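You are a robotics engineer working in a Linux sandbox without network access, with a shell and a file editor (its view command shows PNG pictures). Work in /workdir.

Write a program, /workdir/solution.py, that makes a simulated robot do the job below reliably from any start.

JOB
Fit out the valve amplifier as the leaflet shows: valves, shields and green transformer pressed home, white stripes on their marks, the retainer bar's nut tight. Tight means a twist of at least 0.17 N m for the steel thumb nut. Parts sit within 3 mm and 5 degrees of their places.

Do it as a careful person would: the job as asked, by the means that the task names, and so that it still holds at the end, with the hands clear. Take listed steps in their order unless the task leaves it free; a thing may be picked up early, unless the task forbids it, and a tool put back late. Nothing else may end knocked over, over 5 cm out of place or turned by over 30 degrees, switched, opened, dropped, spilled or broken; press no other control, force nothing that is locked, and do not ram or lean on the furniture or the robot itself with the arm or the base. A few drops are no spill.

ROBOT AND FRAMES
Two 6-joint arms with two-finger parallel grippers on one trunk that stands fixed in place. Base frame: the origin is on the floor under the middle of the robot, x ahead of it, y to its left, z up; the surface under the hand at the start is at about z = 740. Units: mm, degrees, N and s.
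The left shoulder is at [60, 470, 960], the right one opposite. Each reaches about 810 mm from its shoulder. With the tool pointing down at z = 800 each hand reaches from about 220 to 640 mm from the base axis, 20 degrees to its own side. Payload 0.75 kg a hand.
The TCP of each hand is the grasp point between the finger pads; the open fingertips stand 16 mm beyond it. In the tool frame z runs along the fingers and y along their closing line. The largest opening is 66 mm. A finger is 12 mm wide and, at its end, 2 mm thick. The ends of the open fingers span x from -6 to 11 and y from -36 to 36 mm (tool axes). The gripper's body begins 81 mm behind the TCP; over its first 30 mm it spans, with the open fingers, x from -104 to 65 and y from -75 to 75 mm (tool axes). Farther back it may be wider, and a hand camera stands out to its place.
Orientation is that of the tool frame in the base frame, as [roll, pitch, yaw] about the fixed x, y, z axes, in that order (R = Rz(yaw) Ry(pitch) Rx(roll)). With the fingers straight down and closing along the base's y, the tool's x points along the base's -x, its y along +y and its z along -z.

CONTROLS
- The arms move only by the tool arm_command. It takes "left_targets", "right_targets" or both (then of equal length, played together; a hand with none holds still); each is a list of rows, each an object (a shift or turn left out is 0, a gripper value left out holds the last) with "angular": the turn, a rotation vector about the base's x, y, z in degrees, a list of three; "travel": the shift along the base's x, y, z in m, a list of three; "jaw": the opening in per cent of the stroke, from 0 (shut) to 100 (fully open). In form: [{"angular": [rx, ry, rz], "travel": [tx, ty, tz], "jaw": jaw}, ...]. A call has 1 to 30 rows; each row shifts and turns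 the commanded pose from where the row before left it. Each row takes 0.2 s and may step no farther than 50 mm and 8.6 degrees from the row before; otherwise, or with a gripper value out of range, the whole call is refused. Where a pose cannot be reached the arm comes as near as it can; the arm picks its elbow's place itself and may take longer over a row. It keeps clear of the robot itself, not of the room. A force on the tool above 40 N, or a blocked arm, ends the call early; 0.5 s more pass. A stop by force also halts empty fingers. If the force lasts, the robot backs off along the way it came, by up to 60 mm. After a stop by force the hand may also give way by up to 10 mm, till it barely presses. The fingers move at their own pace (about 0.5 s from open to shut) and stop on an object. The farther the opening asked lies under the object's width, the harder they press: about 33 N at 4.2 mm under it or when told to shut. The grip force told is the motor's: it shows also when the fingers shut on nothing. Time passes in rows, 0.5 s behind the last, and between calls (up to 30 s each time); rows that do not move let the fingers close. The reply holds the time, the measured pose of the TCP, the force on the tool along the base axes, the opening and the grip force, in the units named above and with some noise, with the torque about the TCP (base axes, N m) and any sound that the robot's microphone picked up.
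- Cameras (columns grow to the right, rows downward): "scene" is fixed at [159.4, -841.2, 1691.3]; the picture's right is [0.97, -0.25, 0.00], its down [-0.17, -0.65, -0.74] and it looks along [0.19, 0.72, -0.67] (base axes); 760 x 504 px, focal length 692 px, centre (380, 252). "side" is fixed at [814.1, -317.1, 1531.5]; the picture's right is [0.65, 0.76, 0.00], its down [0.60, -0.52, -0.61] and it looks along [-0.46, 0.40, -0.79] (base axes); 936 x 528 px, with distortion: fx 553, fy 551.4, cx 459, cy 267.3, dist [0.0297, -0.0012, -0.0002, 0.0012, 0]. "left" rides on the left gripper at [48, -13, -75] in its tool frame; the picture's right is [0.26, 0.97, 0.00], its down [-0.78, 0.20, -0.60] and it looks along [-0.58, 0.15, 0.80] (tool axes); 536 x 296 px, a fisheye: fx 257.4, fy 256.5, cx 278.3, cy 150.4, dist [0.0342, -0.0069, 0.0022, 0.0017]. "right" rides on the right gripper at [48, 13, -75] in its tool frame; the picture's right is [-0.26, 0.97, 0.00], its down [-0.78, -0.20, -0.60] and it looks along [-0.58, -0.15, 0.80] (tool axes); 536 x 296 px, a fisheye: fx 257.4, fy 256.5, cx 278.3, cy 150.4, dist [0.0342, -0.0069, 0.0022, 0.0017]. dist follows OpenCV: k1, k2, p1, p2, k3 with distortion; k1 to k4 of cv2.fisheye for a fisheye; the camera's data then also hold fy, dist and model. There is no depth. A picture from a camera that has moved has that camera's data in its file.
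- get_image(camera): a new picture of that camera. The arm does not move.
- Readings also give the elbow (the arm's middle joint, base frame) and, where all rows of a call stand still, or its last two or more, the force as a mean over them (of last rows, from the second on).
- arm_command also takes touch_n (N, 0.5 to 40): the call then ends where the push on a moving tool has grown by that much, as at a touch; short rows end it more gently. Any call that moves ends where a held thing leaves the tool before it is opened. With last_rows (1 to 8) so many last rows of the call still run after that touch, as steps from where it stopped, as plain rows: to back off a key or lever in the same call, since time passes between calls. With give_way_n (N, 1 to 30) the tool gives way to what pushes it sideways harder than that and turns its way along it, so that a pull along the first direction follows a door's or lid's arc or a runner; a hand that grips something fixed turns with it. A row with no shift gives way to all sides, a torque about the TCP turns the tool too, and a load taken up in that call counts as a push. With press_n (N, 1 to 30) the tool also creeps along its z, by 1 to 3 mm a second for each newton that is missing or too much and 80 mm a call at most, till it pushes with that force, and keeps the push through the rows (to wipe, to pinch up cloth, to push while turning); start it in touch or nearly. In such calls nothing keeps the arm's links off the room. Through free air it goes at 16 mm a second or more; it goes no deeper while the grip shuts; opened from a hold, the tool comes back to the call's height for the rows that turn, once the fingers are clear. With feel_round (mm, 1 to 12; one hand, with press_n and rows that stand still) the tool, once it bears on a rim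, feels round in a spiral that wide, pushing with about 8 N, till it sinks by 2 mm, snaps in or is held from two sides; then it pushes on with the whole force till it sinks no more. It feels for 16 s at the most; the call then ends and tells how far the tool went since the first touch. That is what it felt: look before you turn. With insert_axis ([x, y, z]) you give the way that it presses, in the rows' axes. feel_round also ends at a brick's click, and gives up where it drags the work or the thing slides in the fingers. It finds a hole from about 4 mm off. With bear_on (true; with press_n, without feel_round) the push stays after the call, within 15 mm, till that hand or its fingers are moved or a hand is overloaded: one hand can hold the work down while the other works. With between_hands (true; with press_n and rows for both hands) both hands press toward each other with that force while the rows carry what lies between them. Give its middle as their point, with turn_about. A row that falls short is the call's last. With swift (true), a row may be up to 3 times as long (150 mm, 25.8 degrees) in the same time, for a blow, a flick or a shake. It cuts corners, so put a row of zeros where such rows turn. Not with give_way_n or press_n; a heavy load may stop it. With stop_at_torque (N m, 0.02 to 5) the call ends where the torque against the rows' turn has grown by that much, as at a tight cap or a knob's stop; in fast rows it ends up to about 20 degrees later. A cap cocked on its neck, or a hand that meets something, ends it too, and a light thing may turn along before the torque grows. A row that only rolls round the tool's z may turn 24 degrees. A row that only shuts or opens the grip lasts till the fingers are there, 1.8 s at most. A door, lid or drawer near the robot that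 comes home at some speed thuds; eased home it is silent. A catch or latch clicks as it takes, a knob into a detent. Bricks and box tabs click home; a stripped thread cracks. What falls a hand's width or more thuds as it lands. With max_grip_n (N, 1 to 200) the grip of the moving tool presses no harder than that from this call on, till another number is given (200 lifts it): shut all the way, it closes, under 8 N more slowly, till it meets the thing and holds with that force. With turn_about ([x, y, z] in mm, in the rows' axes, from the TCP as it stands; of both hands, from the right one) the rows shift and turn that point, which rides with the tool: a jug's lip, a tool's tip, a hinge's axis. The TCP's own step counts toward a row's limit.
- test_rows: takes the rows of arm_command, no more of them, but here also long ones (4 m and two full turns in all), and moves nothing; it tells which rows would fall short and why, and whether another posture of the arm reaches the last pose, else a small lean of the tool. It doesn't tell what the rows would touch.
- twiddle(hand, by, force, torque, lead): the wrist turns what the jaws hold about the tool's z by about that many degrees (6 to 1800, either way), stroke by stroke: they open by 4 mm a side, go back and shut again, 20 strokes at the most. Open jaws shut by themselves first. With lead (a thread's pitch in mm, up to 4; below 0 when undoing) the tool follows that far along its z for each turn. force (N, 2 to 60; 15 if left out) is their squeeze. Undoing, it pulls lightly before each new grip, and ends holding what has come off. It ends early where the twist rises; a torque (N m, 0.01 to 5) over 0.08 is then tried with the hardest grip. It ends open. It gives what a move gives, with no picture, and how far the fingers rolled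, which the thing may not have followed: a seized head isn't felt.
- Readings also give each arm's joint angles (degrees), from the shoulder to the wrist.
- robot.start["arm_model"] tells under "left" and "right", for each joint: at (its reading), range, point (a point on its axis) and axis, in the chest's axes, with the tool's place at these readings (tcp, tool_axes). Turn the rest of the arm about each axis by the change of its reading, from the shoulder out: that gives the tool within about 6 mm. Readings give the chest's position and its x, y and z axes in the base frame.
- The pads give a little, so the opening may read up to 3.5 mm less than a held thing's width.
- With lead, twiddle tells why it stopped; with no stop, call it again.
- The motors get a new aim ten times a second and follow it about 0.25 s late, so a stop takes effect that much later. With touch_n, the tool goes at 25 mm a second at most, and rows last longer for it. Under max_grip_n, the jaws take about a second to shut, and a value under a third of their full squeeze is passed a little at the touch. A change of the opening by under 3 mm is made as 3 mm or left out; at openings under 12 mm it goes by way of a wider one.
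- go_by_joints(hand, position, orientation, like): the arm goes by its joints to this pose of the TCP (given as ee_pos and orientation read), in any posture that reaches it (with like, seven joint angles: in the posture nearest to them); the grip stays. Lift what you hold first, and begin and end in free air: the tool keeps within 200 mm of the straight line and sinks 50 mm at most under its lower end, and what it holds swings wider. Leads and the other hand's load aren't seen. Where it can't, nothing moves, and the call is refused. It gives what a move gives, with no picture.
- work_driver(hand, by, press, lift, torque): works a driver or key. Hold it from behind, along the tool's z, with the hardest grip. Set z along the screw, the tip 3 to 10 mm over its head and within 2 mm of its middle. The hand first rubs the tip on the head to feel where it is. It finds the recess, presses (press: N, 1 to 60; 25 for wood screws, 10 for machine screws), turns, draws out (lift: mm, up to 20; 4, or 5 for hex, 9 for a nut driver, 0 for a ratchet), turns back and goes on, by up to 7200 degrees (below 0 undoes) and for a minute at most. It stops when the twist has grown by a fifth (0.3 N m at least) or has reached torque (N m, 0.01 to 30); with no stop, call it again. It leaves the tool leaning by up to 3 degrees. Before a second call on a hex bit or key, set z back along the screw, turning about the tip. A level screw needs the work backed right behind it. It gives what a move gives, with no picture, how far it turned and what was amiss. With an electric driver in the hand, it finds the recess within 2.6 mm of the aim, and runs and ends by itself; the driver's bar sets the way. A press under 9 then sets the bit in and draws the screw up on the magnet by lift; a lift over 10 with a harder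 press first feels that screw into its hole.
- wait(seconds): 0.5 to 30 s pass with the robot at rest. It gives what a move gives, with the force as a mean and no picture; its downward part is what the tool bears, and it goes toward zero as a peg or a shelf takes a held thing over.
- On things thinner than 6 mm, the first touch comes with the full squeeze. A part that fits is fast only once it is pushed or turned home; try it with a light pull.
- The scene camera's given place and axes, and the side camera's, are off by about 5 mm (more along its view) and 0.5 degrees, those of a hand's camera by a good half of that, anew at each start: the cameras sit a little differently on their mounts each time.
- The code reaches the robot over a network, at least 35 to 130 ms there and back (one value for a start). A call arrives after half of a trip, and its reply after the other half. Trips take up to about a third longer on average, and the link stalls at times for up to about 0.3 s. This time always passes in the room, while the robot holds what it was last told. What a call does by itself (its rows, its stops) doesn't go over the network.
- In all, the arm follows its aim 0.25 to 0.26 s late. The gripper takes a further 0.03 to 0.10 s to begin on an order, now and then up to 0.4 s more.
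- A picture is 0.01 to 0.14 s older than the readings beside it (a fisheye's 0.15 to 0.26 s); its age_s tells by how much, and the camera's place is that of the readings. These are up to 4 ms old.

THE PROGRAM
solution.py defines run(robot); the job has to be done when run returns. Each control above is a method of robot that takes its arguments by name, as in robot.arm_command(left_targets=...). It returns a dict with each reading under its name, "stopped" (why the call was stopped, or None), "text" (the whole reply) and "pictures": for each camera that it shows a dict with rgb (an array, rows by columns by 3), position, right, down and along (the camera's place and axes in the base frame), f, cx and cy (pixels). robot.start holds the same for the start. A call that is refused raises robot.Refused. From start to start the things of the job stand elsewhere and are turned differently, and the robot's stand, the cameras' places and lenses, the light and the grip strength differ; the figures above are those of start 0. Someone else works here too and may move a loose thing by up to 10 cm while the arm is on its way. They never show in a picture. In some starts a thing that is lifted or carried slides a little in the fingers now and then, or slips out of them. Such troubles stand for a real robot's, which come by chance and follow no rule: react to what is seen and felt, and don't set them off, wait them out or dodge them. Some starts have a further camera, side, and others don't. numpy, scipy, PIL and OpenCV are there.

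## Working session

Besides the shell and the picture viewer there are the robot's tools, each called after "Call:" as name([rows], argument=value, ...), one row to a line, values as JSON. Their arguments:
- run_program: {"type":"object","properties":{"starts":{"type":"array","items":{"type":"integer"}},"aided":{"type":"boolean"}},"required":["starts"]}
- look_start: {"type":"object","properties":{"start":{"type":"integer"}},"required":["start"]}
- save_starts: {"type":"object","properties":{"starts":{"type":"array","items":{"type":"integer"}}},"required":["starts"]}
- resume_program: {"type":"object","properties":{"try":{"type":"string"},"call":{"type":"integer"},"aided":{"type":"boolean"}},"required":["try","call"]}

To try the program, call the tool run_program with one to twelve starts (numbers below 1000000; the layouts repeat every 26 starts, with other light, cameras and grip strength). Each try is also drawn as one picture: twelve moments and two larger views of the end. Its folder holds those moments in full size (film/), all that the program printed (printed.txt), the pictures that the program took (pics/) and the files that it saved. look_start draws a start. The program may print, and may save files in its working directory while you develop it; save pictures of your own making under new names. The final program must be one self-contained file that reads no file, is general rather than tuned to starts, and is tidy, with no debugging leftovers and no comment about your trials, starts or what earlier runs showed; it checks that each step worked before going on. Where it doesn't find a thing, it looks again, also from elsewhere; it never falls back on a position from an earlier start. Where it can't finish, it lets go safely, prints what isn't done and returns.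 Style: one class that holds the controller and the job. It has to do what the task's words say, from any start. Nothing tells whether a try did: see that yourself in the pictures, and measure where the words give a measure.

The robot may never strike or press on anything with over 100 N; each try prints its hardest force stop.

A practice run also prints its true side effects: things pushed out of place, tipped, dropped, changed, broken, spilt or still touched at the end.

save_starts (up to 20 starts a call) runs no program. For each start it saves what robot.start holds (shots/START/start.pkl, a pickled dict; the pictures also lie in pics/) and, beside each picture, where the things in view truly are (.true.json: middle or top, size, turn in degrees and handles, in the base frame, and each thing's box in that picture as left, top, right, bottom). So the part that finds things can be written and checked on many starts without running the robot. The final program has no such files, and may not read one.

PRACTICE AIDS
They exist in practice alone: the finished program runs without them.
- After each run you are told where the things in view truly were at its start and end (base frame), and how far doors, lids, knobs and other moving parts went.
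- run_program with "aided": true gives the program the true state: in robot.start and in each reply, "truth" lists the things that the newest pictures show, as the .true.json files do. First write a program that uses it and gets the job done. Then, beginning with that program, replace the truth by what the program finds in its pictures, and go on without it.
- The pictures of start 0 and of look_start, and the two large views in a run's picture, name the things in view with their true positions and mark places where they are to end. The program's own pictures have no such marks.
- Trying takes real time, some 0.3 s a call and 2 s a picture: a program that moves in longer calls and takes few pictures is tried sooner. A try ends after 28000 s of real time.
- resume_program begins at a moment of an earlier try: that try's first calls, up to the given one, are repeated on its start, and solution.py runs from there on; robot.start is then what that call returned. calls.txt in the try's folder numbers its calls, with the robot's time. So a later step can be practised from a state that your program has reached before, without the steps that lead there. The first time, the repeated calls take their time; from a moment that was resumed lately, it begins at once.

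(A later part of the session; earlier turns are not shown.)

Call:
run_program(starts=[27,29,30,31,35,36,37,38,40], aided=true)

```text
start 27: the program ran to its end; ended at 1070 s after 657 calls; force stops 2, the hardest at 40 N; side effects: va large0 on the floor; picture: runs/047_start27/film.png
truly, at the start (base frame, mm): valve amplifier middle [495.0, 150.0, 822.0], turned 76.0 degrees; retainer bar middle [312.0, -110.0, 756.0], turned -100.0 degrees; large valve middle [468.0, -111.0, 798.0], turned -125.0 degrees; large valve middle [543.0, -111.0, 798.0], turned -40.0 degrees; small valve middle [356.0, 67.0, 768.0], turned 139.0 degrees; small valve middle [377.0, -154.0, 768.0], turned 110.0 degrees; small valve middle [555.0, 6.0, 751.0], turned -25.0 degrees; green transformer middle [614.0, -61.0, 770.0], turned 165.0 degrees; valve shield middle [304.0, 124.0, 773.0], turned -176.0 degrees; valve shield middle [309.0, 38.0, 773.0], turned -170.0 degrees; valve shield middle [304.0, 202.0, 773.0], turned -27.0 degrees; steel thumb nut middle [359.0, 255.0, 747.0], turned -136.0 degrees; wooden rest middle [312.0, -110.0, 746.0], turned -10.0 degrees; valve rack middle [468.0, -81.0, 751.0], turned -90.0 degrees; orange block middle [410.0, 313.0, 765.0], turned -94.0 degrees; short cream block middle [330.0, 313.0, 752.0], turned -90.0 degrees
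truly, at the end (base frame, mm): valve amplifier middle [495.0, 150.0, 822.0], turned 76.0 degrees; retainer bar middle [301.0, -140.0, 756.0], turned -107.0 degrees; large valve middle [-106.0, -329.0, 17.0], turned -40.0 degrees; large valve middle [360.0, 168.0, 787.0], turned 165.0 degrees; small valve middle [529.0, 115.0, 824.0], turned 42.0 degrees; small valve middle [516.0, 64.0, 824.0], turned 61.0 degrees; small valve middle [542.0, 165.0, 824.0], turned -73.0 degrees; green transformer middle [343.0, -20.0, 757.0], turned 21.0 degrees; valve shield middle [304.0, 124.0, 773.0], turned -176.0 degrees; valve shield middle [309.0, 38.0, 773.0], turned -170.0 degrees; valve shield middle [304.0, 202.0, 773.0], turned -27.0 degrees; steel thumb nut middle [359.0, 255.0, 747.0], turned -136.0 degrees; teal block middle [410.0, 387.0, 777.0], turned -98.0 degrees; tall brown block middle [490.0, 387.0, 790.0], turned -97.0 degrees; short cream block middle [330.0, 387.0, 752.0], turned -97.0 degrees; orange block middle [410.0, 313.0, 765.0], turned -94.0 degrees
_stripe(0) doubt 2.0 dir -74.1 true (134.0, 2)
  #610 swivel(1) 38.0 turn -22.2 off [0.4,-1.8,1.4] Tz -0.05
  #621 regrip(11) -34 gap 31.6
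  #622 swivel(1) 22.2 turn -0.2 off [0.1,0.1,0.] Tz -0.08
  #623 inspect(1) v3 share 0.50/0.66 change [0.,1.1,-0.6,0.2,-0.1] gap 31.6
  #623 read_stripe(0) doubt 2.1 dir -14.1 true (-166.0, 0)
  #625 touch_down(2) [-1.1,-0.1,1.2]
   STOPPED 633 stopped in row 3 (left hand): the force on the tool passed its limit at 40 N (the readings
  #633 press(8) False [-0.9,-0.5,-3.5] turn 0.1 from 0.2
  advance raised: the large valve did not snap in
large valve: the large valve did not snap in
  #635 inspect(1) v4 share 0.34/0.70 change [-0.,0.2,-0.5,0.2,0.] gap 31.6 SLIP [-4.1,1.4,-3.1]
dump m15 call 635 t 1032.6
   STOPPED 637 stopped in row 16 (left hand): the force on the tool passed its limit at 40 N (the reading
  advance raised: the left arm was stopped: stopped in row 16 (left hand): the force on the tool passed its limit at 40 N (the readings are from after the stop); the commanded pose is now the measured one
large valve: the left arm was stopped: stopped in row 16 (left hand): the force on the tool passed its limit at 40 N (the readings are from after the stop); the commanded pose is now the measured one
   HEARD 638 ['heard: thud']
  #639 inspect(1) v0 share 0.07/0.71 change [-0.1,-0.5,-0.3,-0.1,0.] gap 31.6 SLIP [-14.9,-0.7,-0.8]
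Traceback (most recent call last):
  File "solution.py", line 2325, in run
    F.work()
    ~~~~~~^^
  File "solution.py", line 2018, in work
    self.advance(*step)
    ~~~~~~~~~~~~^^^^^^^
  File "solution.py", line 2223, in g
    n = getattr(self.robot, 'n', 0); st = before(self, *a, **k) if before else None
                                          ~~~~~~^^^^^^^^^^^^^^^
  File "solution.py", line 2279, in pre
    if sum(F.failures.values()) > Log.cap: raise RuntimeError('cap')
                                           ^^^^^^^^^^^^^^^^^^^^^^^^^
RuntimeError: cap
dump m16 call 639 t 1044.6
  #641 inspect(1) v1 share 0.65/0.60 change [0.2,-0.3,-0.3,-0.1,-0.1] gap 31.6
  #643 inspect(1) v2 share 0.70/0.65 change [-0.2,-0.2,-0.8,-0.3,0.] gap 31.6
  #650 touch_down(6) [0.,0.1,11.8]
END {('small', (26.0, -41.0)): 1, ('green', (80.0, -41.0)): 3, ('large', (0.0, 41.0)): 3} left [('green', (80.0, -41.0)), ('large', (0.0, 41.0)), ('large', (74.0, 41.0)), ('shield', (26.0, -41.0)), ('shield', (-78.0, -41.0)), ('shield', (-26.0, -41.0)), ('bar', (37.0, 41.0)), ('nut', (37.0, 41.0))] real 1374 cpu 188

start 29: the program ran to its end; ended at 906 s after 631 calls; force stops 0; side effects: none; picture: runs/047_start29/film.png
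truly, at the start (base frame, mm): valve amplifier middle [502.0, 114.0, 822.0], turned -89.0 degrees; retainer bar middle [335.0, -82.0, 756.0], turned -85.0 degrees; large valve middle [310.0, 113.0, 787.0], turned -59.0 degrees; large valve middle [341.0, -179.0, 787.0], turned 90.0 degrees; small valve middle [651.0, -103.0, 768.0], turned 14.0 degrees; small valve middle [640.0, 157.0, 782.0], turned 90.0 degrees; small valve middle [678.0, -163.0, 768.0], turned 33.0 degrees; green transformer middle [656.0, -10.0, 770.0], turned -88.0 degrees; valve shield middle [348.0, 191.0, 773.0], turned 162.0 degrees; valve shield middle [363.0, 247.0, 773.0], turned 140.0 degrees; valve shield middle [370.0, 15.0, 773.0], turned 42.0 degrees; steel thumb nut middle [635.0, 158.0, 747.0], turned 36.0 degrees; wooden rest middle [335.0, -82.0, 746.0], turned 5.0 degrees; valve rack middle [518.0, -81.0, 751.0], turned -90.0 degrees; mixer faceplate middle [515.0, -275.0, 751.0], turned -88.0 degrees; short cream block middle [380.0, 313.0, 752.0], turned -90.0 degrees
truly, at the end (base frame, mm): valve amplifier middle [502.0, 114.0, 822.0], turned -89.0 degrees; retainer bar middle [543.0, 78.0, 888.0], turned -88.0 degrees; large valve middle [542.0, 115.0, 840.0], turned -89.0 degrees; large valve middle [543.0, 41.0, 840.0], turned -89.0 degrees; small valve middle [460.0, 87.0, 824.0], turned -74.0 degrees; small valve middle [458.0, 191.0, 824.0], turned 76.0 degrees; small valve middle [459.0, 139.0, 824.0], turned -12.0 degrees; green transformer middle [461.0, 33.0, 823.0], turned -88.0 degrees; valve shield middle [458.0, 191.0, 823.0], turned 77.0 degrees; valve shield middle [459.0, 139.0, 823.0], turned 166.0 degrees; valve shield middle [460.0, 87.0, 823.0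], turned 34.0 degrees; steel thumb nut middle [635.0, 158.0, 747.0], turned 36.0 degrees; teal block middle [460.0, 387.0, 777.0], turned -98.0 degrees; short cream block middle [380.0, 387.0, 752.0], turned -97.0 degrees; tall brown block middle [540.0, 387.0, 790.0], turned -97.0 degrees; orange block middle [460.0, 313.0, 765.0], turned -94.0 degrees
ce raised: the fingers met something over a thumb nut
thumb nut: the fingers met something over a thumb nut
dump m14 call 625 t 885.0
  #625 next_move(0) ==== nut (37.0, 41.0): nut at [635.,163.,740.] left merit -12.6 lean 20 head -53 h 17 aside [328.,3.,740.] t 885
  advance raised: neither hand can take the thumb nut to its place
thumb nut: neither hand can take the thumb nut to its place
dump m15 call 626 t 889.2
  #626 next_move(0) ==== nut (37.0, 41.0): nut at [635.,163.,740.] left merit -12.6 lean 20 head -53 h 17 aside [328.,3.,740.] t 889
  advance raised: neither hand can take the thumb nut to its place
thumb nut: neither hand can take the thumb nut to its place
dump m16 call 627 t 892.1
  #627 next_move(0) ==== nut (37.0, 41.0): nut at [635.,163.,740.] left merit -12.6 lean 20 head -53 h 17 aside [328.,3.,740.] t 892
  advance raised: neither hand can take the thumb nut to its place
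thumb nut: neither hand can take the thumb nut to its place
dump m17 call 627 t 892.1
  #627 next_move(0) ==== nut (37.0, 41.0): nut at [635.,163.,740.] left merit -12.6 lean 20 head -53 h 17 aside [328.,3.,740.] t 892
  advance raised: neither hand can take the thumb nut to its place
thumb nut: neither hand can take the thumb nut to its place
dump m18 call 627 t 892.1
  #627 next_move(0) ==== nut (37.0, 41.0): nut at [635.,163.,740.] left merit -12.6 lean 20 head -53 h 17 aside [328.,3.,740.] t 892
  advance raised: neither hand can take the thumb nut to its place
thumb nut: neither hand can take the thumb nut to its place
dump m19 call 627 t 892.1
  #627 next_move(0) ==== nut (37.0, 41.0): nut at [635.,163.,740.] left merit -12.6 lean 20 head -53 h 17 aside [328.,3.,740.] t 892
  advance raised: neither hand can take the thumb nut to its place
thumb nut: neither hand can take the thumb nut to its place
Traceback (most recent call last):
  File "solution.py", line 2325, in run
    F.work()
    ~~~~~~^^
  File "solution.py", line 2018, in work
    self.advance(*step)
    ~~~~~~~~~~~~^^^^^^^
  File "solution.py", line 2223, in g
    n = getattr(self.robot, 'n', 0); st = before(self, *a, **k) if before else None
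                                          ~~~~~~^^^^^^^^^^^^^^^
  File "solution.py", line 2279, in pre
    if sum(F.failures.values()) > Log.cap: raise RuntimeError('cap')
                                           ^^^^^^^^^^^^^^^^^^^^^^^^^
RuntimeError: cap
dump m20 call 627 t 892.1
END {('nut', (37.0, 41.0)): 7} left [('nut', (37.0, 41.0))] real 1204 cpu 101

start 30: the program ran to its end; ended at 1597 s after 963 calls; force stops 0; side effects: none; picture: runs/047_start30/film.png
truly, at the start (base frame, mm): valve amplifier middle [443.0, 32.0, 822.0], turned -89.0 degrees; retainer bar middle [311.0, -213.0, 756.0], turned -95.0 degrees; large valve middle [577.0, -50.0, 787.0], turned -12.0 degrees; large valve middle [623.0, -200.0, 787.0], turned -35.0 degrees; small valve middle [573.0, 5.0, 768.0], turned -175.0 degrees; small valve middle [323.0, -129.0, 750.0], turned -164.0 degrees; small valve middle [269.0, -30.0, 768.0], turned 47.0 degrees; green transformer middle [390.0, -205.0, 781.0], turned -69.0 degrees; valve shield middle [338.0, -73.0, 773.0], turned 17.0 degrees; valve shield middle [306.0, 76.0, 773.0], turned -37.0 degrees; valve shield middle [318.0, 21.0, 773.0], turned 84.0 degrees; steel thumb nut middle [285.0, -86.0, 747.0], turned 180.0 degrees; orange block middle [410.0, 213.0, 765.0], turned -94.0 degrees; short cream block middle [330.0, 213.0, 752.0], turned -90.0 degrees; wooden rest middle [311.0, -212.0, 746.0], turned -4.0 degrees; teal block middle [410.0, 287.0, 777.0], turned -98.0 degrees
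truly, at the end (base frame, mm): valve amplifier middle [444.0, 32.0, 822.0], turned -88.0 degrees; retainer bar middle [486.0, -2.0, 888.0], turned -89.0 degrees; large valve middle [486.0, -40.0, 840.0], turned -89.0 degrees; large valve middle [484.0, 34.0, 840.0], turned -88.0 degrees; small valve middle [401.0, 57.0, 824.0], turned 107.0 degrees; small valve middle [399.0, 109.0, 824.0], turned 95.0 degrees; small valve middle [403.0, 5.0, 824.0], turned -160.0 degrees; green transformer middle [404.0, -49.0, 823.0], turned -87.0 degrees; valve shield middle [403.0, 5.0, 823.0], turned -36.0 degrees; valve shield middle [401.0, 57.0, 823.0], turned -78.0 degrees; valve shield middle [399.0, 109.0, 823.0], turned -12.0 degrees; steel thumb nut middle [485.0, -3.0, 899.0], turned -172.0 degrees; teal block middle [410.0, 287.0, 777.0], turned -98.0 degrees; teal block middle [410.0, 573.0, 777.0], turned -89.0 degrees; tall brown block middle [490.0, 287.0, 790.0], turned -97.0 degrees; dowelled board middle [480.0, 430.0, 755.0], turned -90.0 degrees
23.5
  #793 swivel(1) -96.0 turn 25.2 off [1.7,1.2,-0.1] Tz 0.24
  #801 regrip(8) 96 gap 23.7
  #802 swivel(1) -100.0 turn -74.4 off [1.9,1.4,-0.6] Tz 0.31
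  #812 settle(3) MISS [0.4,-1.1,3.]
  #814 regrip(12) 104 gap 24.4
  #815 swivel(1) -104.0 turn -178.1 off [1.9,1.1,-0.4] Tz 0.30
  #827 regrip(12) 100 gap 24.4
  #828 swivel(1) -100.0 turn 82.3 off [1.8,0.6,-0.5] Tz 0.30
  #837 regrip(9) 100 gap 22.8
  #838 swivel(1) -100.0 turn -16.6 off [1.8,0.8,-0.2] Tz 0.31
  #848 regrip(10) 100 gap 23.5
  #849 swivel(1) -100.0 turn -116.2 off [1.9,1.1,-0.2] Tz 0.23
  #858 regrip(9) 100 gap 24.2
  #859 swivel(1) -100.0 turn 144.6 off [2.1,2.6,-0.2] Tz 0.28
  #868 regrip(9) 100 gap 24.2
  #869 swivel(1) -100.0 turn 45.2 off [2.1,1.7,-0.] Tz 0.23
  #877 settle(2) MISS [-0.9,0.8,-2.9]
  #879 regrip(10) 100 gap 24.6
  #880 swivel(1) -100.0 turn -53.5 off [2.,1.5,-0.5] Tz 0.25
  #888 settle(1) MISS [0.,1.7,0.2]
  #889 settle(1) MISS [0.5,0.2,1.9]
  #890 regrip(10) 100 gap 23.7
  #891 swivel(1) -104.0 turn -157.1 off [1.9,0.8,-0.5] Tz 0.24
  #901 regrip(10) 104 gap 22.8
  #902 swivel(1) -104.0 turn 99.3 off [2.1,0.9,-0.3] Tz 0.28
  #910 regrip(8) 100 gap 24.2
  #911 swivel(1) -100.0 turn -0.0 off [2.5,3.2,-0.4] Tz 0.30
  #917 settle(1) MISS [0.8,-1.8,-3.4]
  #921 regrip(10) 100 gap 24.2
  #922 swivel(1) -100.0 turn -99.6 off [2.5,2.8,-0.6] Tz 0.25
  #930 settle(1) MISS [-1.,0.9,-0.]
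  #931 regrip(9) 100 gap 24.4
  #932 swivel(1) -100.0 turn 160.8 off [2.2,1.4,-0.4] Tz 0.24
  #942 regrip(10) 100 gap 24.4
  #943 swivel(1) -100.0 turn 61.4 off [2.3,1.1,-0.2] Tz 0.27
  #953 regrip(10) 100 gap 22.8
  swivel raised: the left arm was stopped: stopped in row 9 (left hand): the torque grew by the amount asked; the commanded pose is now the measured one
  #954 stroke(1) STOP stopped in row 9 (left hand): the torque grew by the amount asked; the commanded pose is now the measured one turned -47 -100.0 turn 14.8 off [-0.6,1.9,-0.3] Tz -0.08
  swivel raised: the left arm was stopped: stopped in row 3 (left hand): the torque grew by the amount asked; the commanded pose is now the measured one
  #955 stroke(1) STOP stopped in row 3 (left hand): the torque grew by the amount asked; the commanded pose is now the measured one turned -7 -52.0 turn 7.9 off [-1.,3.2,-1.2] Tz -0.13
  #958 advance(286) state vaam:822/-88 reba:888/-89 lava:840/-89 lava:840/-88 smva:824 smva:824 smva:824 grtr:823/-87 vash:823 vash:823 vash:823 stnu:899
dump m16 call 958 t 1589.7
END {} left [] real 1970 cpu 182

start 31: the program ran to its end; ended at 1518 s after 937 calls; force stops 0; side effects: none; picture: runs/047_start31/film.png
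truly, at the start (base frame, mm): valve amplifier middle [471.0, -9.0, 822.0], turned 88.0 degrees; retainer bar middle [302.0, -235.0, 756.0], turned -93.0 degrees; large valve middle [259.0, -131.0, 787.0], turned -158.0 degrees; large valve middle [321.0, -64.0, 787.0], turned -115.0 degrees; small valve middle [355.0, -124.0, 782.0], turned 151.0 degrees; small valve middle [345.0, -204.0, 768.0], turned 36.0 degrees; small valve middle [591.0, -159.0, 768.0], turned -47.0 degrees; green transformer middle [393.0, -261.0, 781.0], turned -65.0 degrees; valve shield middle [278.0, -7.0, 773.0], turned -10.0 degrees; valve shield middle [275.0, 159.0, 773.0], turned 63.0 degrees; valve shield middle [330.0, 54.0, 773.0], turned 132.0 degrees; steel thumb nut middle [351.0, -121.0, 747.0], turned 106.0 degrees; orange block middle [410.0, 163.0, 765.0], turned -94.0 degrees; short cream block middle [330.0, 163.0, 752.0], turned -90.0 degrees; teal block middle [410.0, 237.0, 777.0], turned -98.0 degrees; short cream block middle [330.0, 237.0, 752.0], turned -97.0 degrees
truly, at the end (base frame, mm): valve amplifier middle [471.0, -9.0, 822.0], turned 88.0 degrees; retainer bar middle [433.0, 29.0, 888.0], turned 88.0 degrees; large valve middle [434.0, 67.0, 840.0], turned 87.0 degrees; large valve middle [431.0, -7.0, 840.0], turned 85.0 degrees; small valve middle [512.0, -36.0, 824.0], turned 155.0 degrees; small valve middle [510.0, -89.0, 824.0], turned 124.0 degrees; small valve middle [514.0, 15.0, 824.0], turned -25.0 degrees; green transformer middle [516.0, 69.0, 823.0], turned 87.0 degrees; valve shield middle [514.0, 15.0, 823.0], turned -50.0 degrees; valve shield middle [512.0, -37.0, 823.0], turned 48.0 degrees; valve shield middle [510.0, -89.0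, 823.0], turned -150.0 degrees; steel thumb nut middle [432.0, 30.0, 899.0], turned 132.0 degrees; teal block middle [410.0, 523.0, 777.0], turned -88.0 degrees; short cream block middle [330.0, 523.0, 752.0], turned -93.0 degrees; dowelled board middle [480.0, 380.0, 755.0], turned -90.0 degrees; mixer faceplate middle [465.0, -425.0, 751.0], turned -88.0 degrees
.6
  #768 swivel(1) -96.0 turn -150.1 off [-1.8,0.7,-0.6] Tz 0.18
  #776 regrip(8) 96 gap 23.6
  #777 swivel(1) -96.0 turn 113.8 off [-2.4,0.3,-0.2] Tz 0.18
  #785 regrip(8) 96 gap 23.6
  #786 swivel(1) -96.0 turn 18.0 off [-2.5,0.3,-0.3] Tz 0.22
  #794 settle(1) MISS [0.7,-0.7,1.8]
  #795 regrip(9) 96 gap 23.9
  #796 swivel(1) -96.0 turn -77.6 off [-2.,0.3,-0.3] Tz 0.19
  #803 regrip(7) 96 gap 23.6
  #804 swivel(1) -96.0 turn -174.1 off [-0.7,0.3,-0.4] Tz 0.15
  #812 regrip(8) 96 gap 22.9
  #813 swivel(1) -96.0 turn 90.5 off [-1.5,0.3,-0.5] Tz 0.22
  #824 regrip(11) 96 gap 23.6
  #825 swivel(1) -96.0 turn -5.7 off [-0.9,0.4,-0.7] Tz 0.15
  #833 regrip(8) 96 gap 23.9
  #834 swivel(1) -96.0 turn -101.4 off [-1.6,0.5,-0.3] Tz 0.18
  #842 regrip(8) 96 gap 23.2
  #843 swivel(1) -96.0 turn 162.7 off [-1.5,0.6,-0.6] Tz 0.19
  #851 settle(1) MISS [-0.3,-1.3,-1.8]
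  #852 regrip(9) 96 gap 23.6
  #853 swivel(1) -96.0 turn 66.8 off [-2.7,0.5,-0.4] Tz 0.19
  #862 regrip(9) 96 gap 23.6
  #863 swivel(1) -96.0 turn -29.3 off [-2.6,0.3,-0.] Tz 0.20
  #872 regrip(9) 96 gap 23.6
  #873 swivel(1) -96.0 turn -125.1 off [-1.7,0.8,-0.4] Tz 0.20
  #882 regrip(9) 96 gap 23.6
  #883 swivel(1) -96.0 turn 140.0 off [-2.6,0.3,-0.8] Tz 0.21
  #892 settle(2) MISS [0.7,0.1,2.6]
  #894 regrip(11) 96 gap 23.6
  #895 swivel(1) -96.0 turn 43.9 off [-1.1,0.8,-0.4] Tz 0.15
  #904 regrip(9) 92 gap 22.9
  #905 swivel(1) -92.0 turn -48.0 off [-1.4,0.3,-0.3] Tz 0.19
  #914 regrip(9) 92 gap 22.9
  #915 swivel(1) -92.0 turn -139.0 off [-0.8,0.2,-0.4] Tz 0.20
  #927 regrip(12) 92 gap 22.9
  swivel raised: the right arm was stopped: stopped in row 3 (right hand): the torque grew by the amount asked; the commanded pose is now the measured one
  #928 stroke(1) STOP stopped in row 3 (right hand): the torque grew by the amount asked; the commanded pose is now the measured one turned -10 -92.0 turn -149.2 off [-0.8,-0.1,-0.3] Tz -0.36
  swivel raised: the right arm was stopped: stopped in row 3 (right hand): the torque grew by the amount asked; the commanded pose is now the measured one
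  #929 stroke(1) STOP stopped in row 3 (right hand): the torque grew by the amount asked; the commanded pose is now the measured one turned -3 -84.0 turn -151.8 off [-1.,-0.5,-0.3] Tz -0.43
  #932 advance(280) state vaam:822/88 reba:888/88 lava:840/87 lava:840/85 smva:824 smva:824 smva:824 grtr:823/87 vash:823 vash:823 vash:823 stnu:899
dump m15 call 932 t 1509.9
END {('shield', (26.0, -41.0)): 1} left [] real 1813 cpu 75

start 35: the program ran to its end; ended at 1645 s after 1047 calls; force stops 1, the hardest at 40 N; side effects: none; picture: runs/047_start35/film.png
truly, at the start (base frame, mm): valve amplifier middle [451.0, 86.0, 822.0], turned -93.0 degrees; retainer bar middle [316.0, -112.0, 756.0], turned -94.0 degrees; large valve middle [476.0, -181.0, 798.0], turned -126.0 degrees; large valve middle [623.0, -115.0, 787.0], turned 34.0 degrees; small valve middle [601.0, -60.0, 768.0], turned 73.0 degrees; small valve middle [359.0, -204.0, 768.0], turned 61.0 degrees; small valve middle [303.0, -184.0, 768.0], turned 52.0 degrees; green transformer middle [571.0, 8.0, 770.0], turned -96.0 degrees; valve shield middle [271.0, 32.0, 773.0], turned 7.0 degrees; valve shield middle [312.0, 205.0, 773.0], turned 92.0 degrees; valve shield middle [324.0, 98.0, 773.0], turned -55.0 degrees; steel thumb nut middle [323.0, -18.0, 747.0], turned 93.0 degrees; valve rack middle [476.0, -151.0, 751.0], turned -91.0 degrees; wooden rest middle [316.0, -112.0, 746.0], turned -4.0 degrees; orange block middle [410.0, 263.0, 765.0], turned -94.0 degrees; short cream block middle [330.0, 263.0, 752.0], turned -90.0 degrees
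truly, at the end (base frame, mm): valve amplifier middle [447.0, 83.0, 822.0], turned -95.0 degrees; retainer bar middle [484.0, 44.0, 888.0], turned -96.0 degrees; large valve middle [487.0, 80.0, 840.0], turned -94.0 degrees; large valve middle [480.0, 6.0, 840.0], turned -97.0 degrees; small valve middle [403.0, 61.0, 824.0], turned 83.0 degrees; small valve middle [408.0, 113.0, 824.0], turned 138.0 degrees; small valve middle [413.0, 165.0, 824.0], turned 59.0 degrees; green transformer middle [398.0, 8.0, 823.0], turned -95.0 degrees; valve shield middle [413.0, 165.0, 823.0], turned 59.0 degrees; valve shield middle [408.0, 113.0, 823.0], turned -10.0 degrees; valve shield middle [403.0, 61.0, 823.0], turned -92.0 degrees; steel thumb nut middle [484.0, 43.0, 899.0], turned 46.0 degrees; teal block middle [410.0, 337.0, 777.0], turned -98.0 degrees; tall brown block middle [490.0, 337.0, 790.0], turned -97.0 degrees; short cream block middle [330.0, 337.0, 752.0], turned -97.0 degrees; dowelled board middle [480.0, 480.0, 755.0], turned -90.0 degrees
.5] Tz 0.20
  #881 regrip(11) 88 gap 22.8
  #882 swivel(1) -88.0 turn -10.8 off [-0.6,-1.3,-0.3] Tz 0.28
  #890 regrip(8) 88 gap 22.9
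  #891 swivel(1) -88.0 turn -99.0 off [-0.2,-1.1,-0.8] Tz 0.26
  #900 regrip(9) 88 gap 22.8
  #901 swivel(1) -88.0 turn 172.3 off [-0.,-1.2,-0.6] Tz 0.22
  #910 regrip(9) 88 gap 22.8
  #911 swivel(1) -88.0 turn 84.0 off [-0.2,-1.3,-0.2] Tz 0.29
  #920 regrip(9) 92 gap 22.9
  #921 swivel(1) -92.0 turn -8.3 off [-0.1,-1.3,-0.5] Tz 0.26
  #930 settle(2) MISS [-1.5,-0.3,2.]
  #933 regrip(12) 92 gap 23.2
  #934 swivel(1) -92.0 turn -100.8 off [0.1,-1.4,-0.6] Tz 0.26
  #942 regrip(8) 92 gap 23.0
  #943 swivel(1) -92.0 turn 167.3 off [-0.1,-1.3,-0.7] Tz 0.25
  #951 regrip(8) 92 gap 23.0
  #952 swivel(1) -92.0 turn 74.9 off [-0.3,-1.4,-0.5] Tz 0.19
  #961 regrip(9) 92 gap 23.0
  #962 swivel(1) -92.0 turn -17.7 off [0.1,-1.2,-0.3] Tz 0.23
  #972 regrip(10) 92 gap 23.0
  #973 swivel(1) -92.0 turn -109.6 off [-0.,-1.3,-0.1] Tz 0.22
  #982 settle(1) MISS [0.1,-0.7,2.7]
  #984 regrip(11) 92 gap 23.0
  #985 swivel(1) -92.0 turn 157.9 off [0.4,-1.1,-0.5] Tz 0.22
  #997 settle(5) MISS [-1.8,0.5,-3.7]
  #999 regrip(14) 96 gap 23.4
  #1000 swivel(1) -96.0 turn 61.2 off [-0.6,-1.2,-0.9] Tz 0.25
  #1009 regrip(9) 96 gap 23.5
  #1010 swivel(1) -96.0 turn -35.1 off [0.5,-1.2,-0.8] Tz 0.21
  #1018 regrip(8) 96 gap 23.8
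  #1019 swivel(1) -96.0 turn -131.9 off [1.3,-1.7,-0.7] Tz 0.27
  #1027 regrip(8) 100 gap 23.0
  #1028 swivel(1) -100.0 turn 127.7 off [0.6,-1.8,-0.5] Tz 0.25
  #1037 regrip(9) 100 gap 24.0
  swivel raised: the right arm was stopped: stopped in row 10 (right hand): the torque grew by the amount asked; the commanded pose is now the measured one
  #1038 stroke(1) STOP stopped in row 10 (right hand): the torque grew by the amount asked; the commanded pose is now the measured one turned -50 -100.0 turn 77.6 off [0.3,-1.4,-0.7] Tz -0.24
  swivel raised: the right arm was stopped: stopped in row 3 (right hand): the torque grew by the amount asked; the commanded pose is now the measured one
  #1039 stroke(1) STOP stopped in row 3 (right hand): the torque grew by the amount asked; the commanded pose is now the measured one turned -5 -40.0 turn 72.8 off [0.5,-1.4,-0.6] Tz -0.40
  #1042 advance(283) state vaam:822/-95 reba:888/-96 lava:840/-94 lava:840/-97 smva:824 smva:824 smva:824 grtr:823/-95 vash:823 vash:823 vash:823 stnu:899
dump m16 call 1042 t 1637.2
END {('green', (80.0, -41.0)): 2, ('nut', (37.0, 41.0)): 2} left [] real 1851 cpu 79

start 36: the program ran to its end; ended at 1099 s after 712 calls; force stops 1, the hardest at 40 N; side effects: none; picture: runs/047_start36/film.png
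truly, at the start (base frame, mm): valve amplifier middle [549.0, -37.0, 822.0], turned -13.0 degrees; retainer bar middle [338.0, -291.0, 756.0], turned -81.0 degrees; large valve middle [631.0, -175.0, 787.0], turned 78.0 degrees; large valve middle [676.0, -246.0, 787.0], turned -70.0 degrees; small valve middle [371.0, -89.0, 768.0], turned 80.0 degrees; small valve middle [395.0, -356.0, 768.0], turned 86.0 degrees; small valve middle [373.0, -201.0, 768.0], turned -169.0 degrees; green transformer middle [458.0, -337.0, 781.0], turned -62.0 degrees; valve shield middle [368.0, 20.0, 773.0], turned 147.0 degrees; valve shield middle [369.0, -39.0, 773.0], turned -131.0 degrees; valve shield middle [310.0, -26.0, 773.0], turned 146.0 degrees; steel thumb nut middle [476.0, -170.0, 747.0], turned -20.0 degrees; short cream block middle [380.0, 113.0, 752.0], turned -90.0 degrees; orange block middle [460.0, 113.0, 765.0], turned -94.0 degrees; short cream block middle [380.0, 187.0, 752.0], turned -97.0 degrees; teal block middle [460.0, 187.0, 777.0], turned -98.0 degrees
truly, at the end (base frame, mm): valve amplifier middle [552.0, -31.0, 822.0], turned -9.0 degrees; retainer bar middle [338.0, -291.0, 756.0], turned -81.0 degrees; large valve middle [329.0, -144.0, 787.0], turned 158.0 degrees; large valve middle [558.0, -167.0, 787.0], turned -10.0 degrees; small valve middle [469.0, -60.0, 824.0], turned 167.0 degrees; small valve middle [571.0, -77.0, 824.0], turned -44.0 degrees; small valve middle [520.0, -69.0, 824.0], turned 105.0 degrees; green transformer middle [625.0, -85.0, 823.0], turned -10.0 degrees; valve shield middle [368.0, 20.0, 773.0], turned 147.0 degrees; valve shield middle [369.0, -39.0, 773.0], turned -131.0 degrees; valve shield middle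 [310.0, -26.0, 773.0], turned 146.0 degrees; steel thumb nut middle [476.0, -170.0, 747.0], turned -20.0 degrees; teal block middle [460.0, 473.0, 777.0], turned -88.0 degrees; short cream block middle [380.0, 473.0, 752.0], turned -93.0 degrees; wooden rest middle [338.0, -291.0, 746.0], turned 9.0 degrees; mixer faceplate middle [515.0, -475.0, 751.0], turned -88.0 degrees
-0.4,-0.3,0.] gap 31.3
  #648 touch_down(4) [-0.6,-3.,12.2]
  #651 advance(22) state vaam:822/-9 smva:824 smva:824 smva:824 grtr:823/-10
dump m16 call 651 t 996.2
  #651 next_move(0) ==== large (74.0, 41.0): large at [401.,-208.,740.] right merit -3.1 lean 50 head 60 h 59 aside None t 996
  #654 confirm(0) v0 score 0.96 moved [2.5,-0.7,-0.4] z 739.8 tilt [-0.1,-0.3]
  #661 confirm(0) v1 score 0.68 moved [-0.2,-0.1,0.] z 739.8 tilt [-0.1,-0.4]
  #661 read_stripe(0) doubt 0.9 dir -129.5 true (-129.0, 0)
  #664 inspect(1) v2 share 0.67/0.48 change [-0.4,-0.5,0.1,-0.5,0.] gap 31.3
  #666 inspect(1) v3 share 0.40/0.55 change [0.1,0.2,0.8,-0.1,-0.] gap 31.3
  #666 sight_again(0) fit 0.55 share 0.93 n 56 off [-1.4,-1.,3.4] [-0.7,1.2,-0.] | true-est (tool x,y,z) [-0.9,-0.3,-2.2] tilt 23 est [18.9,11.2]
  #668 inspect(1) v4 share 0.28/0.68 change [0.,-0.8,0.3,-0.3,-0.] gap 31.3 SLIP [3.4,-0.6,2.8]
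  #668 sight_again(0) fit 0.68 share 0.92 n 70 off [-1.1,-0.1,1.8] [0.,0.8,-0.4] | true-est (tool x,y,z) [0.6,-0.8,-0.5] tilt 2 est [-1.4,-1.]
  #674 settle(5) MISS [4.5,8.,36.5]
  #683 aim_over(9) [3.6,5.9,41.9]
  #685 touch_down(2) [3.5,3.5,45.9]
  #690 seek(5) True [-5.4,-12.5,22.2]
  #693 touch_down(3) [1.6,-6.8,15.5]
  advance raised: the large valve did not go into its socket
large valve: the large valve did not go into its socket
  #695 inspect(1) v5 share 0.46/0.80 change [0.1,0.3,-1.1,0.1,-0.] gap 30.9 SLIP [2.3,0.4,2.]
Traceback (most recent call last):
  File "solution.py", line 2325, in run
    F.work()
    ~~~~~~^^
  File "solution.py", line 2018, in work
    self.advance(*step)
    ~~~~~~~~~~~~^^^^^^^
  File "solution.py", line 2223, in g
    n = getattr(self.robot, 'n', 0); st = before(self, *a, **k) if before else None
                                          ~~~~~~^^^^^^^^^^^^^^^
  File "solution.py", line 2279, in pre
    if sum(F.failures.values()) > Log.cap: raise RuntimeError('cap')
                                           ^^^^^^^^^^^^^^^^^^^^^^^^^
RuntimeError: cap
dump m17 call 695 t 1070.7
  #697 inspect(1) v6 share 0.75/0.75 change [0.,0.1,-0.,-0.1,-0.] gap 30.9
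  #701 inspect(1) v7 share 0.30/0.52 change [0.1,0.,0.9,-0.4,-0.] gap 30.9 SLIP [8.,0.9,5.1]
  #707 touch_down(5) [1.,0.8,8.3]
END {('large', (74.0, 41.0)): 4, ('large', (0.0, 41.0)): 3} left [('large', (74.0, 41.0)), ('large', (0.0, 41.0)), ('shield', (26.0, -41.0)), ('shield', (-26.0, -41.0)), ('shield', (-78.0, -41.0)), ('bar', (37.0, 41.0)), ('nut', (37.0, 41.0))] real 1392 cpu 111

start 37: the program ran to its end; ended at 1753 s after 1169 calls; force stops 2, the hardest at 40 N; side effects: none; picture: runs/047_start37/film.png
truly, at the start (base frame, mm): valve amplifier middle [516.0, 127.0, 822.0], turned -65.0 degrees; retainer bar middle [298.0, -82.0, 756.0], turned -93.0 degrees; large valve middle [366.0, 112.0, 787.0], turned 5.0 degrees; large valve middle [612.0, -150.0, 787.0], turned -174.0 degrees; small valve middle [267.0, 171.0, 768.0], turned -71.0 degrees; small valve middle [630.0, -46.0, 768.0], turned -50.0 degrees; small valve middle [350.0, -53.0, 768.0], turned -100.0 degrees; green transformer middle [309.0, 54.0, 770.0], turned 169.0 degrees; valve shield middle [305.0, 256.0, 773.0], turned -53.0 degrees; valve shield middle [365.0, 220.0, 773.0], turned -145.0 degrees; valve shield middle [353.0, 165.0, 773.0], turned -134.0 degrees; steel thumb nut middle [289.0, 101.0, 747.0], turned -20.0 degrees; wooden rest middle [298.0, -82.0, 746.0], turned -3.0 degrees; valve rack middle [468.0, -81.0, 751.0], turned -90.0 degrees; short cream block middle [330.0, 313.0, 752.0], turned -90.0 degrees; orange block middle [410.0, 313.0, 765.0], turned -94.0 degrees
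truly, at the end (base frame, mm): valve amplifier middle [516.0, 127.0, 822.0], turned -64.0 degrees; retainer bar middle [567.0, 112.0, 888.0], turned -64.0 degrees; large valve middle [584.0, 78.0, 840.0], turned -66.0 degrees; large valve middle [552.0, 144.0, 840.0], turned -64.0 degrees; small valve middle [444.0, 179.0, 824.0], turned 7.0 degrees; small valve middle [489.0, 85.0, 824.0], turned -53.0 degrees; small valve middle [467.0, 132.0, 824.0], turned -139.0 degrees; green transformer middle [513.0, 37.0, 823.0], turned -63.0 degrees; valve shield middle [444.0, 179.0, 823.0], turned 15.0 degrees; valve shield middle [489.0, 85.0, 823.0], turned -120.0 degrees; valve shield middle [467.0, 132.0, 823.0], turned 164.0 degrees; steel thumb nut middle [568.0, 111.0, 899.0], turned 32.0 degrees; teal block middle [410.0, 387.0, 777.0], turned -98.0 degrees; tall brown block middle [490.0, 387.0, 790.0], turned -97.0 degrees; short cream block middle [330.0, 387.0, 752.0], turned -97.0 degrees; orange block middle [410.0, 313.0, 765.0], turned -94.0 degrees
(1) -96.0 turn -148.4 off [1.8,2.4,-0.3] Tz 0.13
  #1019 regrip(7) 96 gap 23.0
  #1020 swivel(1) -96.0 turn 115.9 off [1.6,2.4,-0.4] Tz 0.13
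  #1028 regrip(8) 96 gap 23.0
  #1029 swivel(1) -96.0 turn 20.4 off [1.4,2.8,-0.3] Tz 0.19
  #1040 regrip(11) 96 gap 23.4
  #1041 swivel(1) -96.0 turn -75.4 off [1.3,2.1,-0.1] Tz 0.20
  #1049 settle(1) MISS [-1.5,-0.2,1.7]
  #1051 settle(2) MISS [-0.2,1.4,0.4]
  #1052 regrip(11) 96 gap 22.6
  #1053 swivel(1) -96.0 turn -171.3 off [2.,2.7,-0.2] Tz 0.18
  #1061 regrip(8) 96 gap 22.6
  #1062 swivel(1) -96.0 turn 92.8 off [1.5,3.,-0.1] Tz 0.15
  #1068 settle(1) MISS [1.5,1.6,-2.8]
  #1071 regrip(9) 96 gap 23.4
  #1072 swivel(1) -96.0 turn -2.6 off [1.8,2.9,-0.4] Tz 0.14
  #1080 settle(1) MISS [-1.2,1.2,0.8]
  #1082 regrip(10) 96 gap 22.6
  #1083 swivel(1) -100.0 turn -102.3 off [1.9,3.1,-0.1] Tz 0.15
  #1094 regrip(11) 100 gap 23.8
  #1095 swivel(1) -100.0 turn 158.0 off [2.2,2.7,-0.4] Tz 0.16
  #1104 regrip(9) 100 gap 23.8
  #1105 swivel(1) -100.0 turn 58.7 off [2.1,5.,-0.6] Tz 0.18
  #1114 settle(3) MISS [0.6,0.9,-2.2]
  #1115 regrip(10) 96 gap 23.8
  #1116 swivel(1) -96.0 turn -36.9 off [1.8,3.7,-0.4] Tz 0.12
  #1125 regrip(9) 96 gap 22.6
  #1126 swivel(1) -96.0 turn -132.4 off [2.1,3.4,-0.2] Tz 0.16
  #1133 touch_down(1) [-3.6,4.,-4.7]
  #1134 settle(1) MISS [-1.3,0.8,-1.3]
  #1136 regrip(10) 96 gap 23.8
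  #1137 swivel(1) -96.0 turn 132.5 off [2.3,2.5,-0.4] Tz 0.20
  #1146 regrip(9) 96 gap 22.6
  #1147 swivel(1) -96.0 turn 36.6 off [2.,3.,-0.6] Tz 0.06
  #1159 regrip(12) 96 gap 22.6
  swivel raised: the left arm was stopped: stopped in row 13 (left hand): the torque grew by the amount asked; the commanded pose is now the measured one
  #1160 stroke(1) STOP stopped in row 13 (left hand): the torque grew by the amount asked; the commanded pose is now the measured one turned -68 -96.0 turn -31.8 off [0.9,3.3,-0.7] Tz -0.19
  swivel raised: the left arm was stopped: stopped in row 3 (left hand): the torque grew by the amount asked; the commanded pose is now the measured one
  #1161 stroke(1) STOP stopped in row 3 (left hand): the torque grew by the amount asked; the commanded pose is now the measured one turned -4 -24.0 turn -35.6 off [1.3,2.8,-0.7] Tz -0.31
  #1164 advance(302) state vaam:822/-64 reba:888/-64 lava:840/-66 lava:840/-64 smva:824 smva:824 smva:824 grtr:823/-63 vash:823 vash:823 vash:823 stnu:899
dump m19 call 1164 t 1745.5
END {('large', (74.0, 41.0)): 2, ('large', (0.0, 41.0)): 3} left [] real 2055 cpu 78

start 38: the program ran to its end; ended at 1358 s after 892 calls; force stops 0; side effects: none; picture: runs/047_start38/film.png
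truly, at the start (base frame, mm): valve amplifier middle [490.0, 116.0, 822.0], turned -90.0 degrees; retainer bar middle [333.0, -84.0, 756.0], turned -90.0 degrees; large valve middle [663.0, -22.0, 787.0], turned -66.0 degrees; large valve middle [581.0, -132.0, 798.0], turned -44.0 degrees; small valve middle [318.0, 78.0, 768.0], turned -133.0 degrees; small valve middle [379.0, 4.0, 768.0], turned 139.0 degrees; small valve middle [351.0, -169.0, 768.0], turned 10.0 degrees; green transformer middle [658.0, -82.0, 770.0], turned 169.0 degrees; valve shield middle [309.0, 165.0, 773.0], turned 53.0 degrees; valve shield middle [366.0, 150.0, 773.0], turned 159.0 degrees; valve shield middle [640.0, 79.0, 773.0], turned -49.0 degrees; steel thumb nut middle [333.0, 19.0, 747.0], turned 83.0 degrees; wooden rest middle [333.0, -84.0, 746.0], turned 0.0 degrees; short cream block middle [380.0, 313.0, 752.0], turned -90.0 degrees; orange block middle [460.0, 313.0, 765.0], turned -94.0 degrees; valve rack middle [508.0, -97.0, 751.0], turned -94.0 degrees
truly, at the end (base frame, mm): valve amplifier middle [490.0, 116.0, 822.0], turned -90.0 degrees; retainer bar middle [530.0, 80.0, 888.0], turned -89.0 degrees; large valve middle [531.0, 117.0, 840.0], turned -91.0 degrees; large valve middle [531.0, 42.0, 840.0], turned -88.0 degrees; small valve middle [448.0, 194.0, 824.0], turned 137.0 degrees; small valve middle [448.0, 90.0, 824.0], turned 80.0 degrees; small valve middle [448.0, 142.0, 824.0], turned 2.0 degrees; green transformer middle [449.0, 36.0, 823.0], turned -90.0 degrees; valve shield middle [448.0, 194.0, 823.0], turned 64.0 degrees; valve shield middle [448.0, 142.0, 823.0], turned 106.0 degrees; valve shield middle [448.0, 90.0, 823.0],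 turned -18.0 degrees; steel thumb nut middle [530.0, 79.0, 899.0], turned 120.0 degrees; teal block middle [460.0, 387.0, 777.0], turned -98.0 degrees; short cream block middle [380.0, 387.0, 752.0], turned -97.0 degrees; tall brown block middle [540.0, 387.0, 790.0], turned -97.0 degrees; short cream block middle [380.0, 313.0, 752.0], turned -90.0 degrees
vel(1) -96.0 turn -10.5 off [0.5,0.2,-0.3] Tz 0.13
  #734 regrip(9) 96 gap 22.8
  #735 swivel(1) -96.0 turn -106.5 off [0.6,0.4,-0.6] Tz 0.18
  #743 regrip(8) 96 gap 23.2
  #744 swivel(1) -96.0 turn 157.6 off [0.5,0.4,-0.7] Tz 0.15
  #756 settle(3) MISS [-0.9,1.,-0.5]
  #757 regrip(13) 92 gap 22.8
  #758 swivel(1) -92.0 turn 65.6 off [0.8,0.2,-0.3] Tz 0.14
  #766 regrip(8) 96 gap 22.8
  #767 swivel(1) -96.0 turn -30.0 off [0.5,0.4,-0.3] Tz 0.18
  #775 regrip(8) 96 gap 22.8
  #776 swivel(1) -96.0 turn -125.6 off [0.8,0.5,-0.4] Tz 0.16
  #782 settle(1) MISS [0.9,-1.9,-2.9]
  #785 settle(2) MISS [0.3,-0.9,2.6]
  #787 regrip(11) 92 gap 22.8
  #788 swivel(1) -92.0 turn 142.5 off [0.8,0.6,-0.3] Tz 0.19
  #797 settle(1) MISS [-1.5,-0.4,0.4]
  #798 settle(1) MISS [1.1,-0.4,0.1]
  #799 regrip(11) 96 gap 23.6
  #800 swivel(1) -96.0 turn 46.6 off [0.7,0.6,-0.7] Tz 0.14
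  #809 regrip(9) 92 gap 22.8
  #810 swivel(1) -92.0 turn -45.6 off [1.1,0.5,-0.4] Tz 0.11
  #819 settle(1) MISS [-1.2,0.4,-1.8]
  #820 regrip(10) 92 gap 22.8
  #821 swivel(1) -92.0 turn -136.9 off [0.7,0.5,-0.4] Tz 0.17
  #830 regrip(9) 96 gap 22.8
  #831 swivel(1) -96.0 turn 127.5 off [0.9,0.6,-0.3] Tz 0.12
  #839 regrip(8) 92 gap 22.8
  #840 swivel(1) -92.0 turn 35.8 off [0.8,0.7,-0.4] Tz 0.13
  #849 regrip(9) 92 gap 22.8
  #850 swivel(1) -92.0 turn -56.3 off [0.8,0.7,-0.3] Tz 0.11
  #858 settle(1) MISS [-1.3,-0.,-2.5]
  #860 regrip(10) 92 gap 22.8
  #861 swivel(1) -92.0 turn -148.3 off [1.,0.7,-0.4] Tz 0.13
  #869 regrip(8) 92 gap 22.8
  #870 swivel(1) -92.0 turn 119.5 off [0.8,0.9,0.] Tz 0.15
  #882 regrip(12) 92 gap 22.8
  swivel raised: the left arm was stopped: stopped in row 12 (left hand): the torque grew by the amount asked; the commanded pose is now the measured one
  #883 stroke(1) STOP stopped in row 12 (left hand): the torque grew by the amount asked; the commanded pose is now the measured one turned -61 -92.0 turn 58.2 off [0.,1.2,-0.1] Tz -0.18
  swivel raised: the left arm was stopped: stopped in row 3 (left hand): the torque grew by the amount asked; the commanded pose is now the measured one
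  #884 stroke(1) STOP stopped in row 3 (left hand): the torque grew by the amount asked; the commanded pose is now the measured one turned -4 -32.0 turn 54.5 off [0.6,0.9,-0.3] Tz -0.43
  #887 advance(285) state vaam:822/-90 reba:888/-89 lava:840/-91 lava:840/-88 smva:824 smva:824 smva:824 grtr:823/-90 vash:823 vash:823 vash:823 stnu:899
dump m13 call 887 t 1351.7
END {} left [] real 1641 cpu 70

start 40: the program ran to its end; ended at 1054 s after 695 calls; force stops 2, the hardest at 40 N; side effects: none; picture: runs/047_start40/film.png
truly, at the start (base frame, mm): valve amplifier middle [511.0, 34.0, 822.0], turned -82.0 degrees; retainer bar middle [354.0, -114.0, 756.0], turned -109.0 degrees; large valve middle [632.0, -48.0, 787.0], turned 1.0 degrees; large valve middle [679.0, -233.0, 787.0], turned -167.0 degrees; small valve middle [389.0, -169.0, 750.0], turned -113.0 degrees; small valve middle [357.0, -44.0, 768.0], turned 24.0 degrees; small valve middle [527.0, -255.0, 768.0], turned 62.0 degrees; green transformer middle [452.0, -203.0, 781.0], turned -65.0 degrees; valve shield middle [363.0, 81.0, 773.0], turned 48.0 degrees; valve shield middle [342.0, 152.0, 773.0], turned -151.0 degrees; valve shield middle [344.0, 10.0, 773.0], turned -109.0 degrees; steel thumb nut middle [319.0, -305.0, 747.0], turned 27.0 degrees; short cream block middle [380.0, 213.0, 752.0], turned -90.0 degrees; orange block middle [460.0, 213.0, 765.0], turned -94.0 degrees; wooden rest middle [354.0, -114.0, 746.0], turned -19.0 degrees; short cream block middle [380.0, 287.0, 752.0], turned -97.0 degrees
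truly, at the end (base frame, mm): valve amplifier middle [511.0, 34.0, 822.0], turned -83.0 degrees; retainer bar middle [354.0, -114.0, 756.0], turned -109.0 degrees; large valve middle [551.0, 39.0, 840.0], turned -83.0 degrees; large valve middle [560.0, -34.0, 840.0], turned -82.0 degrees; small valve middle [369.0, -21.0, 751.0], turned 94.0 degrees; small valve middle [466.0, 55.0, 824.0], turned 24.0 degrees; small valve middle [473.0, 3.0, 824.0], turned 15.0 degrees; green transformer middle [480.0, -50.0, 823.0], turned -82.0 degrees; valve shield middle [363.0, 81.0, 773.0], turned 48.0 degrees; valve shield middle [342.0, 152.0, 773.0], turned -151.0 degrees; valve shield middle [343.0, 11.0, 773.0], turned -111.0 degrees; steel thumb nut middle [319.0, -305.0, 747.0], turned 27.0 degrees; teal block middle [460.0, 287.0, 777.0], turned -98.0 degrees; teal block middle [460.0, 573.0, 777.0], turned -89.0 degrees; short cream block middle [380.0, 573.0, 752.0], turned -93.0 degrees; tall brown block middle [540.0, 287.0, 790.0], turned -97.0 degrees
h_down(3) [-0.8,-0.8,0.1]
  #630 touch_down(3) [0.8,1.1,1.6]
  #634 touch_down(4) [0.8,0.9,0.8]
   STOPPED 642 stopped in row 3 (right hand): the force on the tool passed its limit at 40 N (the reading
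  #642 press(8) False [1.5,2.2,-3.4] turn 98.7 from 98.9
  advance raised: the small valve did not snap in
small valve: the small valve did not snap in
  #644 inspect(1) v5 share 0.43/0.45 change [0.1,0.5,-0.4,0.,-0.] gap 19.5
dump m13 call 644 t 984.1
  #646 inspect(1) v0 share 0.43/0.45 change [0.,0.4,-0.2,-0.1,0.] gap 19.5
  #646 sight_again(0) fit 0.45 share 0.64 n 108 off [-1.5,-2.3,-1.6] [0.,0.8,0.3] | true-est (tool x,y,z) [2.6,1.8,2.4] tilt 169 est [2.4,-13.3]
  #648 inspect(1) v1 share 0.48/0.45 change [-0.1,-0.2,0.6,0.,-0.] gap 19.5
  #648 sight_again(0) fit 0.45 share 0.66 n 185 off [-1.5,-2.1,-1.5] [-0.,0.3,0.2] | true-est (tool x,y,z) [3.,2.3,1.9] tilt 178 est [0.2,0.4]
  #652 settle(3) MISS [-1.7,-0.3,-2.3]
  #657 aim_over(5) [0.8,1.8,7.1]
  #662 touch_down(5) [-0.2,0.2,1.4]
  #669 seek(7) True [0.5,1.9,-5.1]
  #671 touch_down(2) [0.6,0.5,1.3]
  #673 touch_down(2) [-0.,0.2,1.8]
   STOPPED 679 stopped in row 3 (right hand): the force on the tool passed its limit at 40 N (the reading
  #679 press(6) False [0.6,1.,-0.] turn 98.0 from 98.3
  advance raised: the small valve did not snap in
small valve: the small valve did not snap in
  #681 inspect(1) v2 share 0.52/0.70 change [-0.,0.9,0.,-0.4,-0.] gap 19.3
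Traceback (most recent call last):
  File "solution.py", line 2325, in run
    F.work()
    ~~~~~~^^
  File "solution.py", line 2018, in work
    self.advance(*step)
    ~~~~~~~~~~~~^^^^^^^
  File "solution.py", line 2223, in g
    n = getattr(self.robot, 'n', 0); st = before(self, *a, **k) if before else None
                                          ~~~~~~^^^^^^^^^^^^^^^
  File "solution.py", line 2279, in pre
    if sum(F.failures.values()) > Log.cap: raise RuntimeError('cap')
                                           ^^^^^^^^^^^^^^^^^^^^^^^^^
RuntimeError: cap
dump m14 call 681 t 1030.8
  #683 inspect(1) v3 share 0.43/0.60 change [0.1,0.5,-0.5,-0.2,0.] gap 19.3
  #687 inspect(1) v4 share 0.43/0.60 change [0.1,0.5,-0.6,-0.2,-0.] gap 19.3
  #690 touch_down(2) [7.6,3.3,46.6]
END {('small', (26.0, -41.0)): 2, ('small', (-26.0, -41.0)): 2, ('small', (-78.0, -41.0)): 3} left [('small', (-78.0, -41.0)), ('shield', (26.0, -41.0)), ('shield', (-78.0, -41.0)), ('shield', (-26.0, -41.0)), ('bar', (37.0, 41.0)), ('nut', (37.0, 41.0))] real 1375 cpu 123
```

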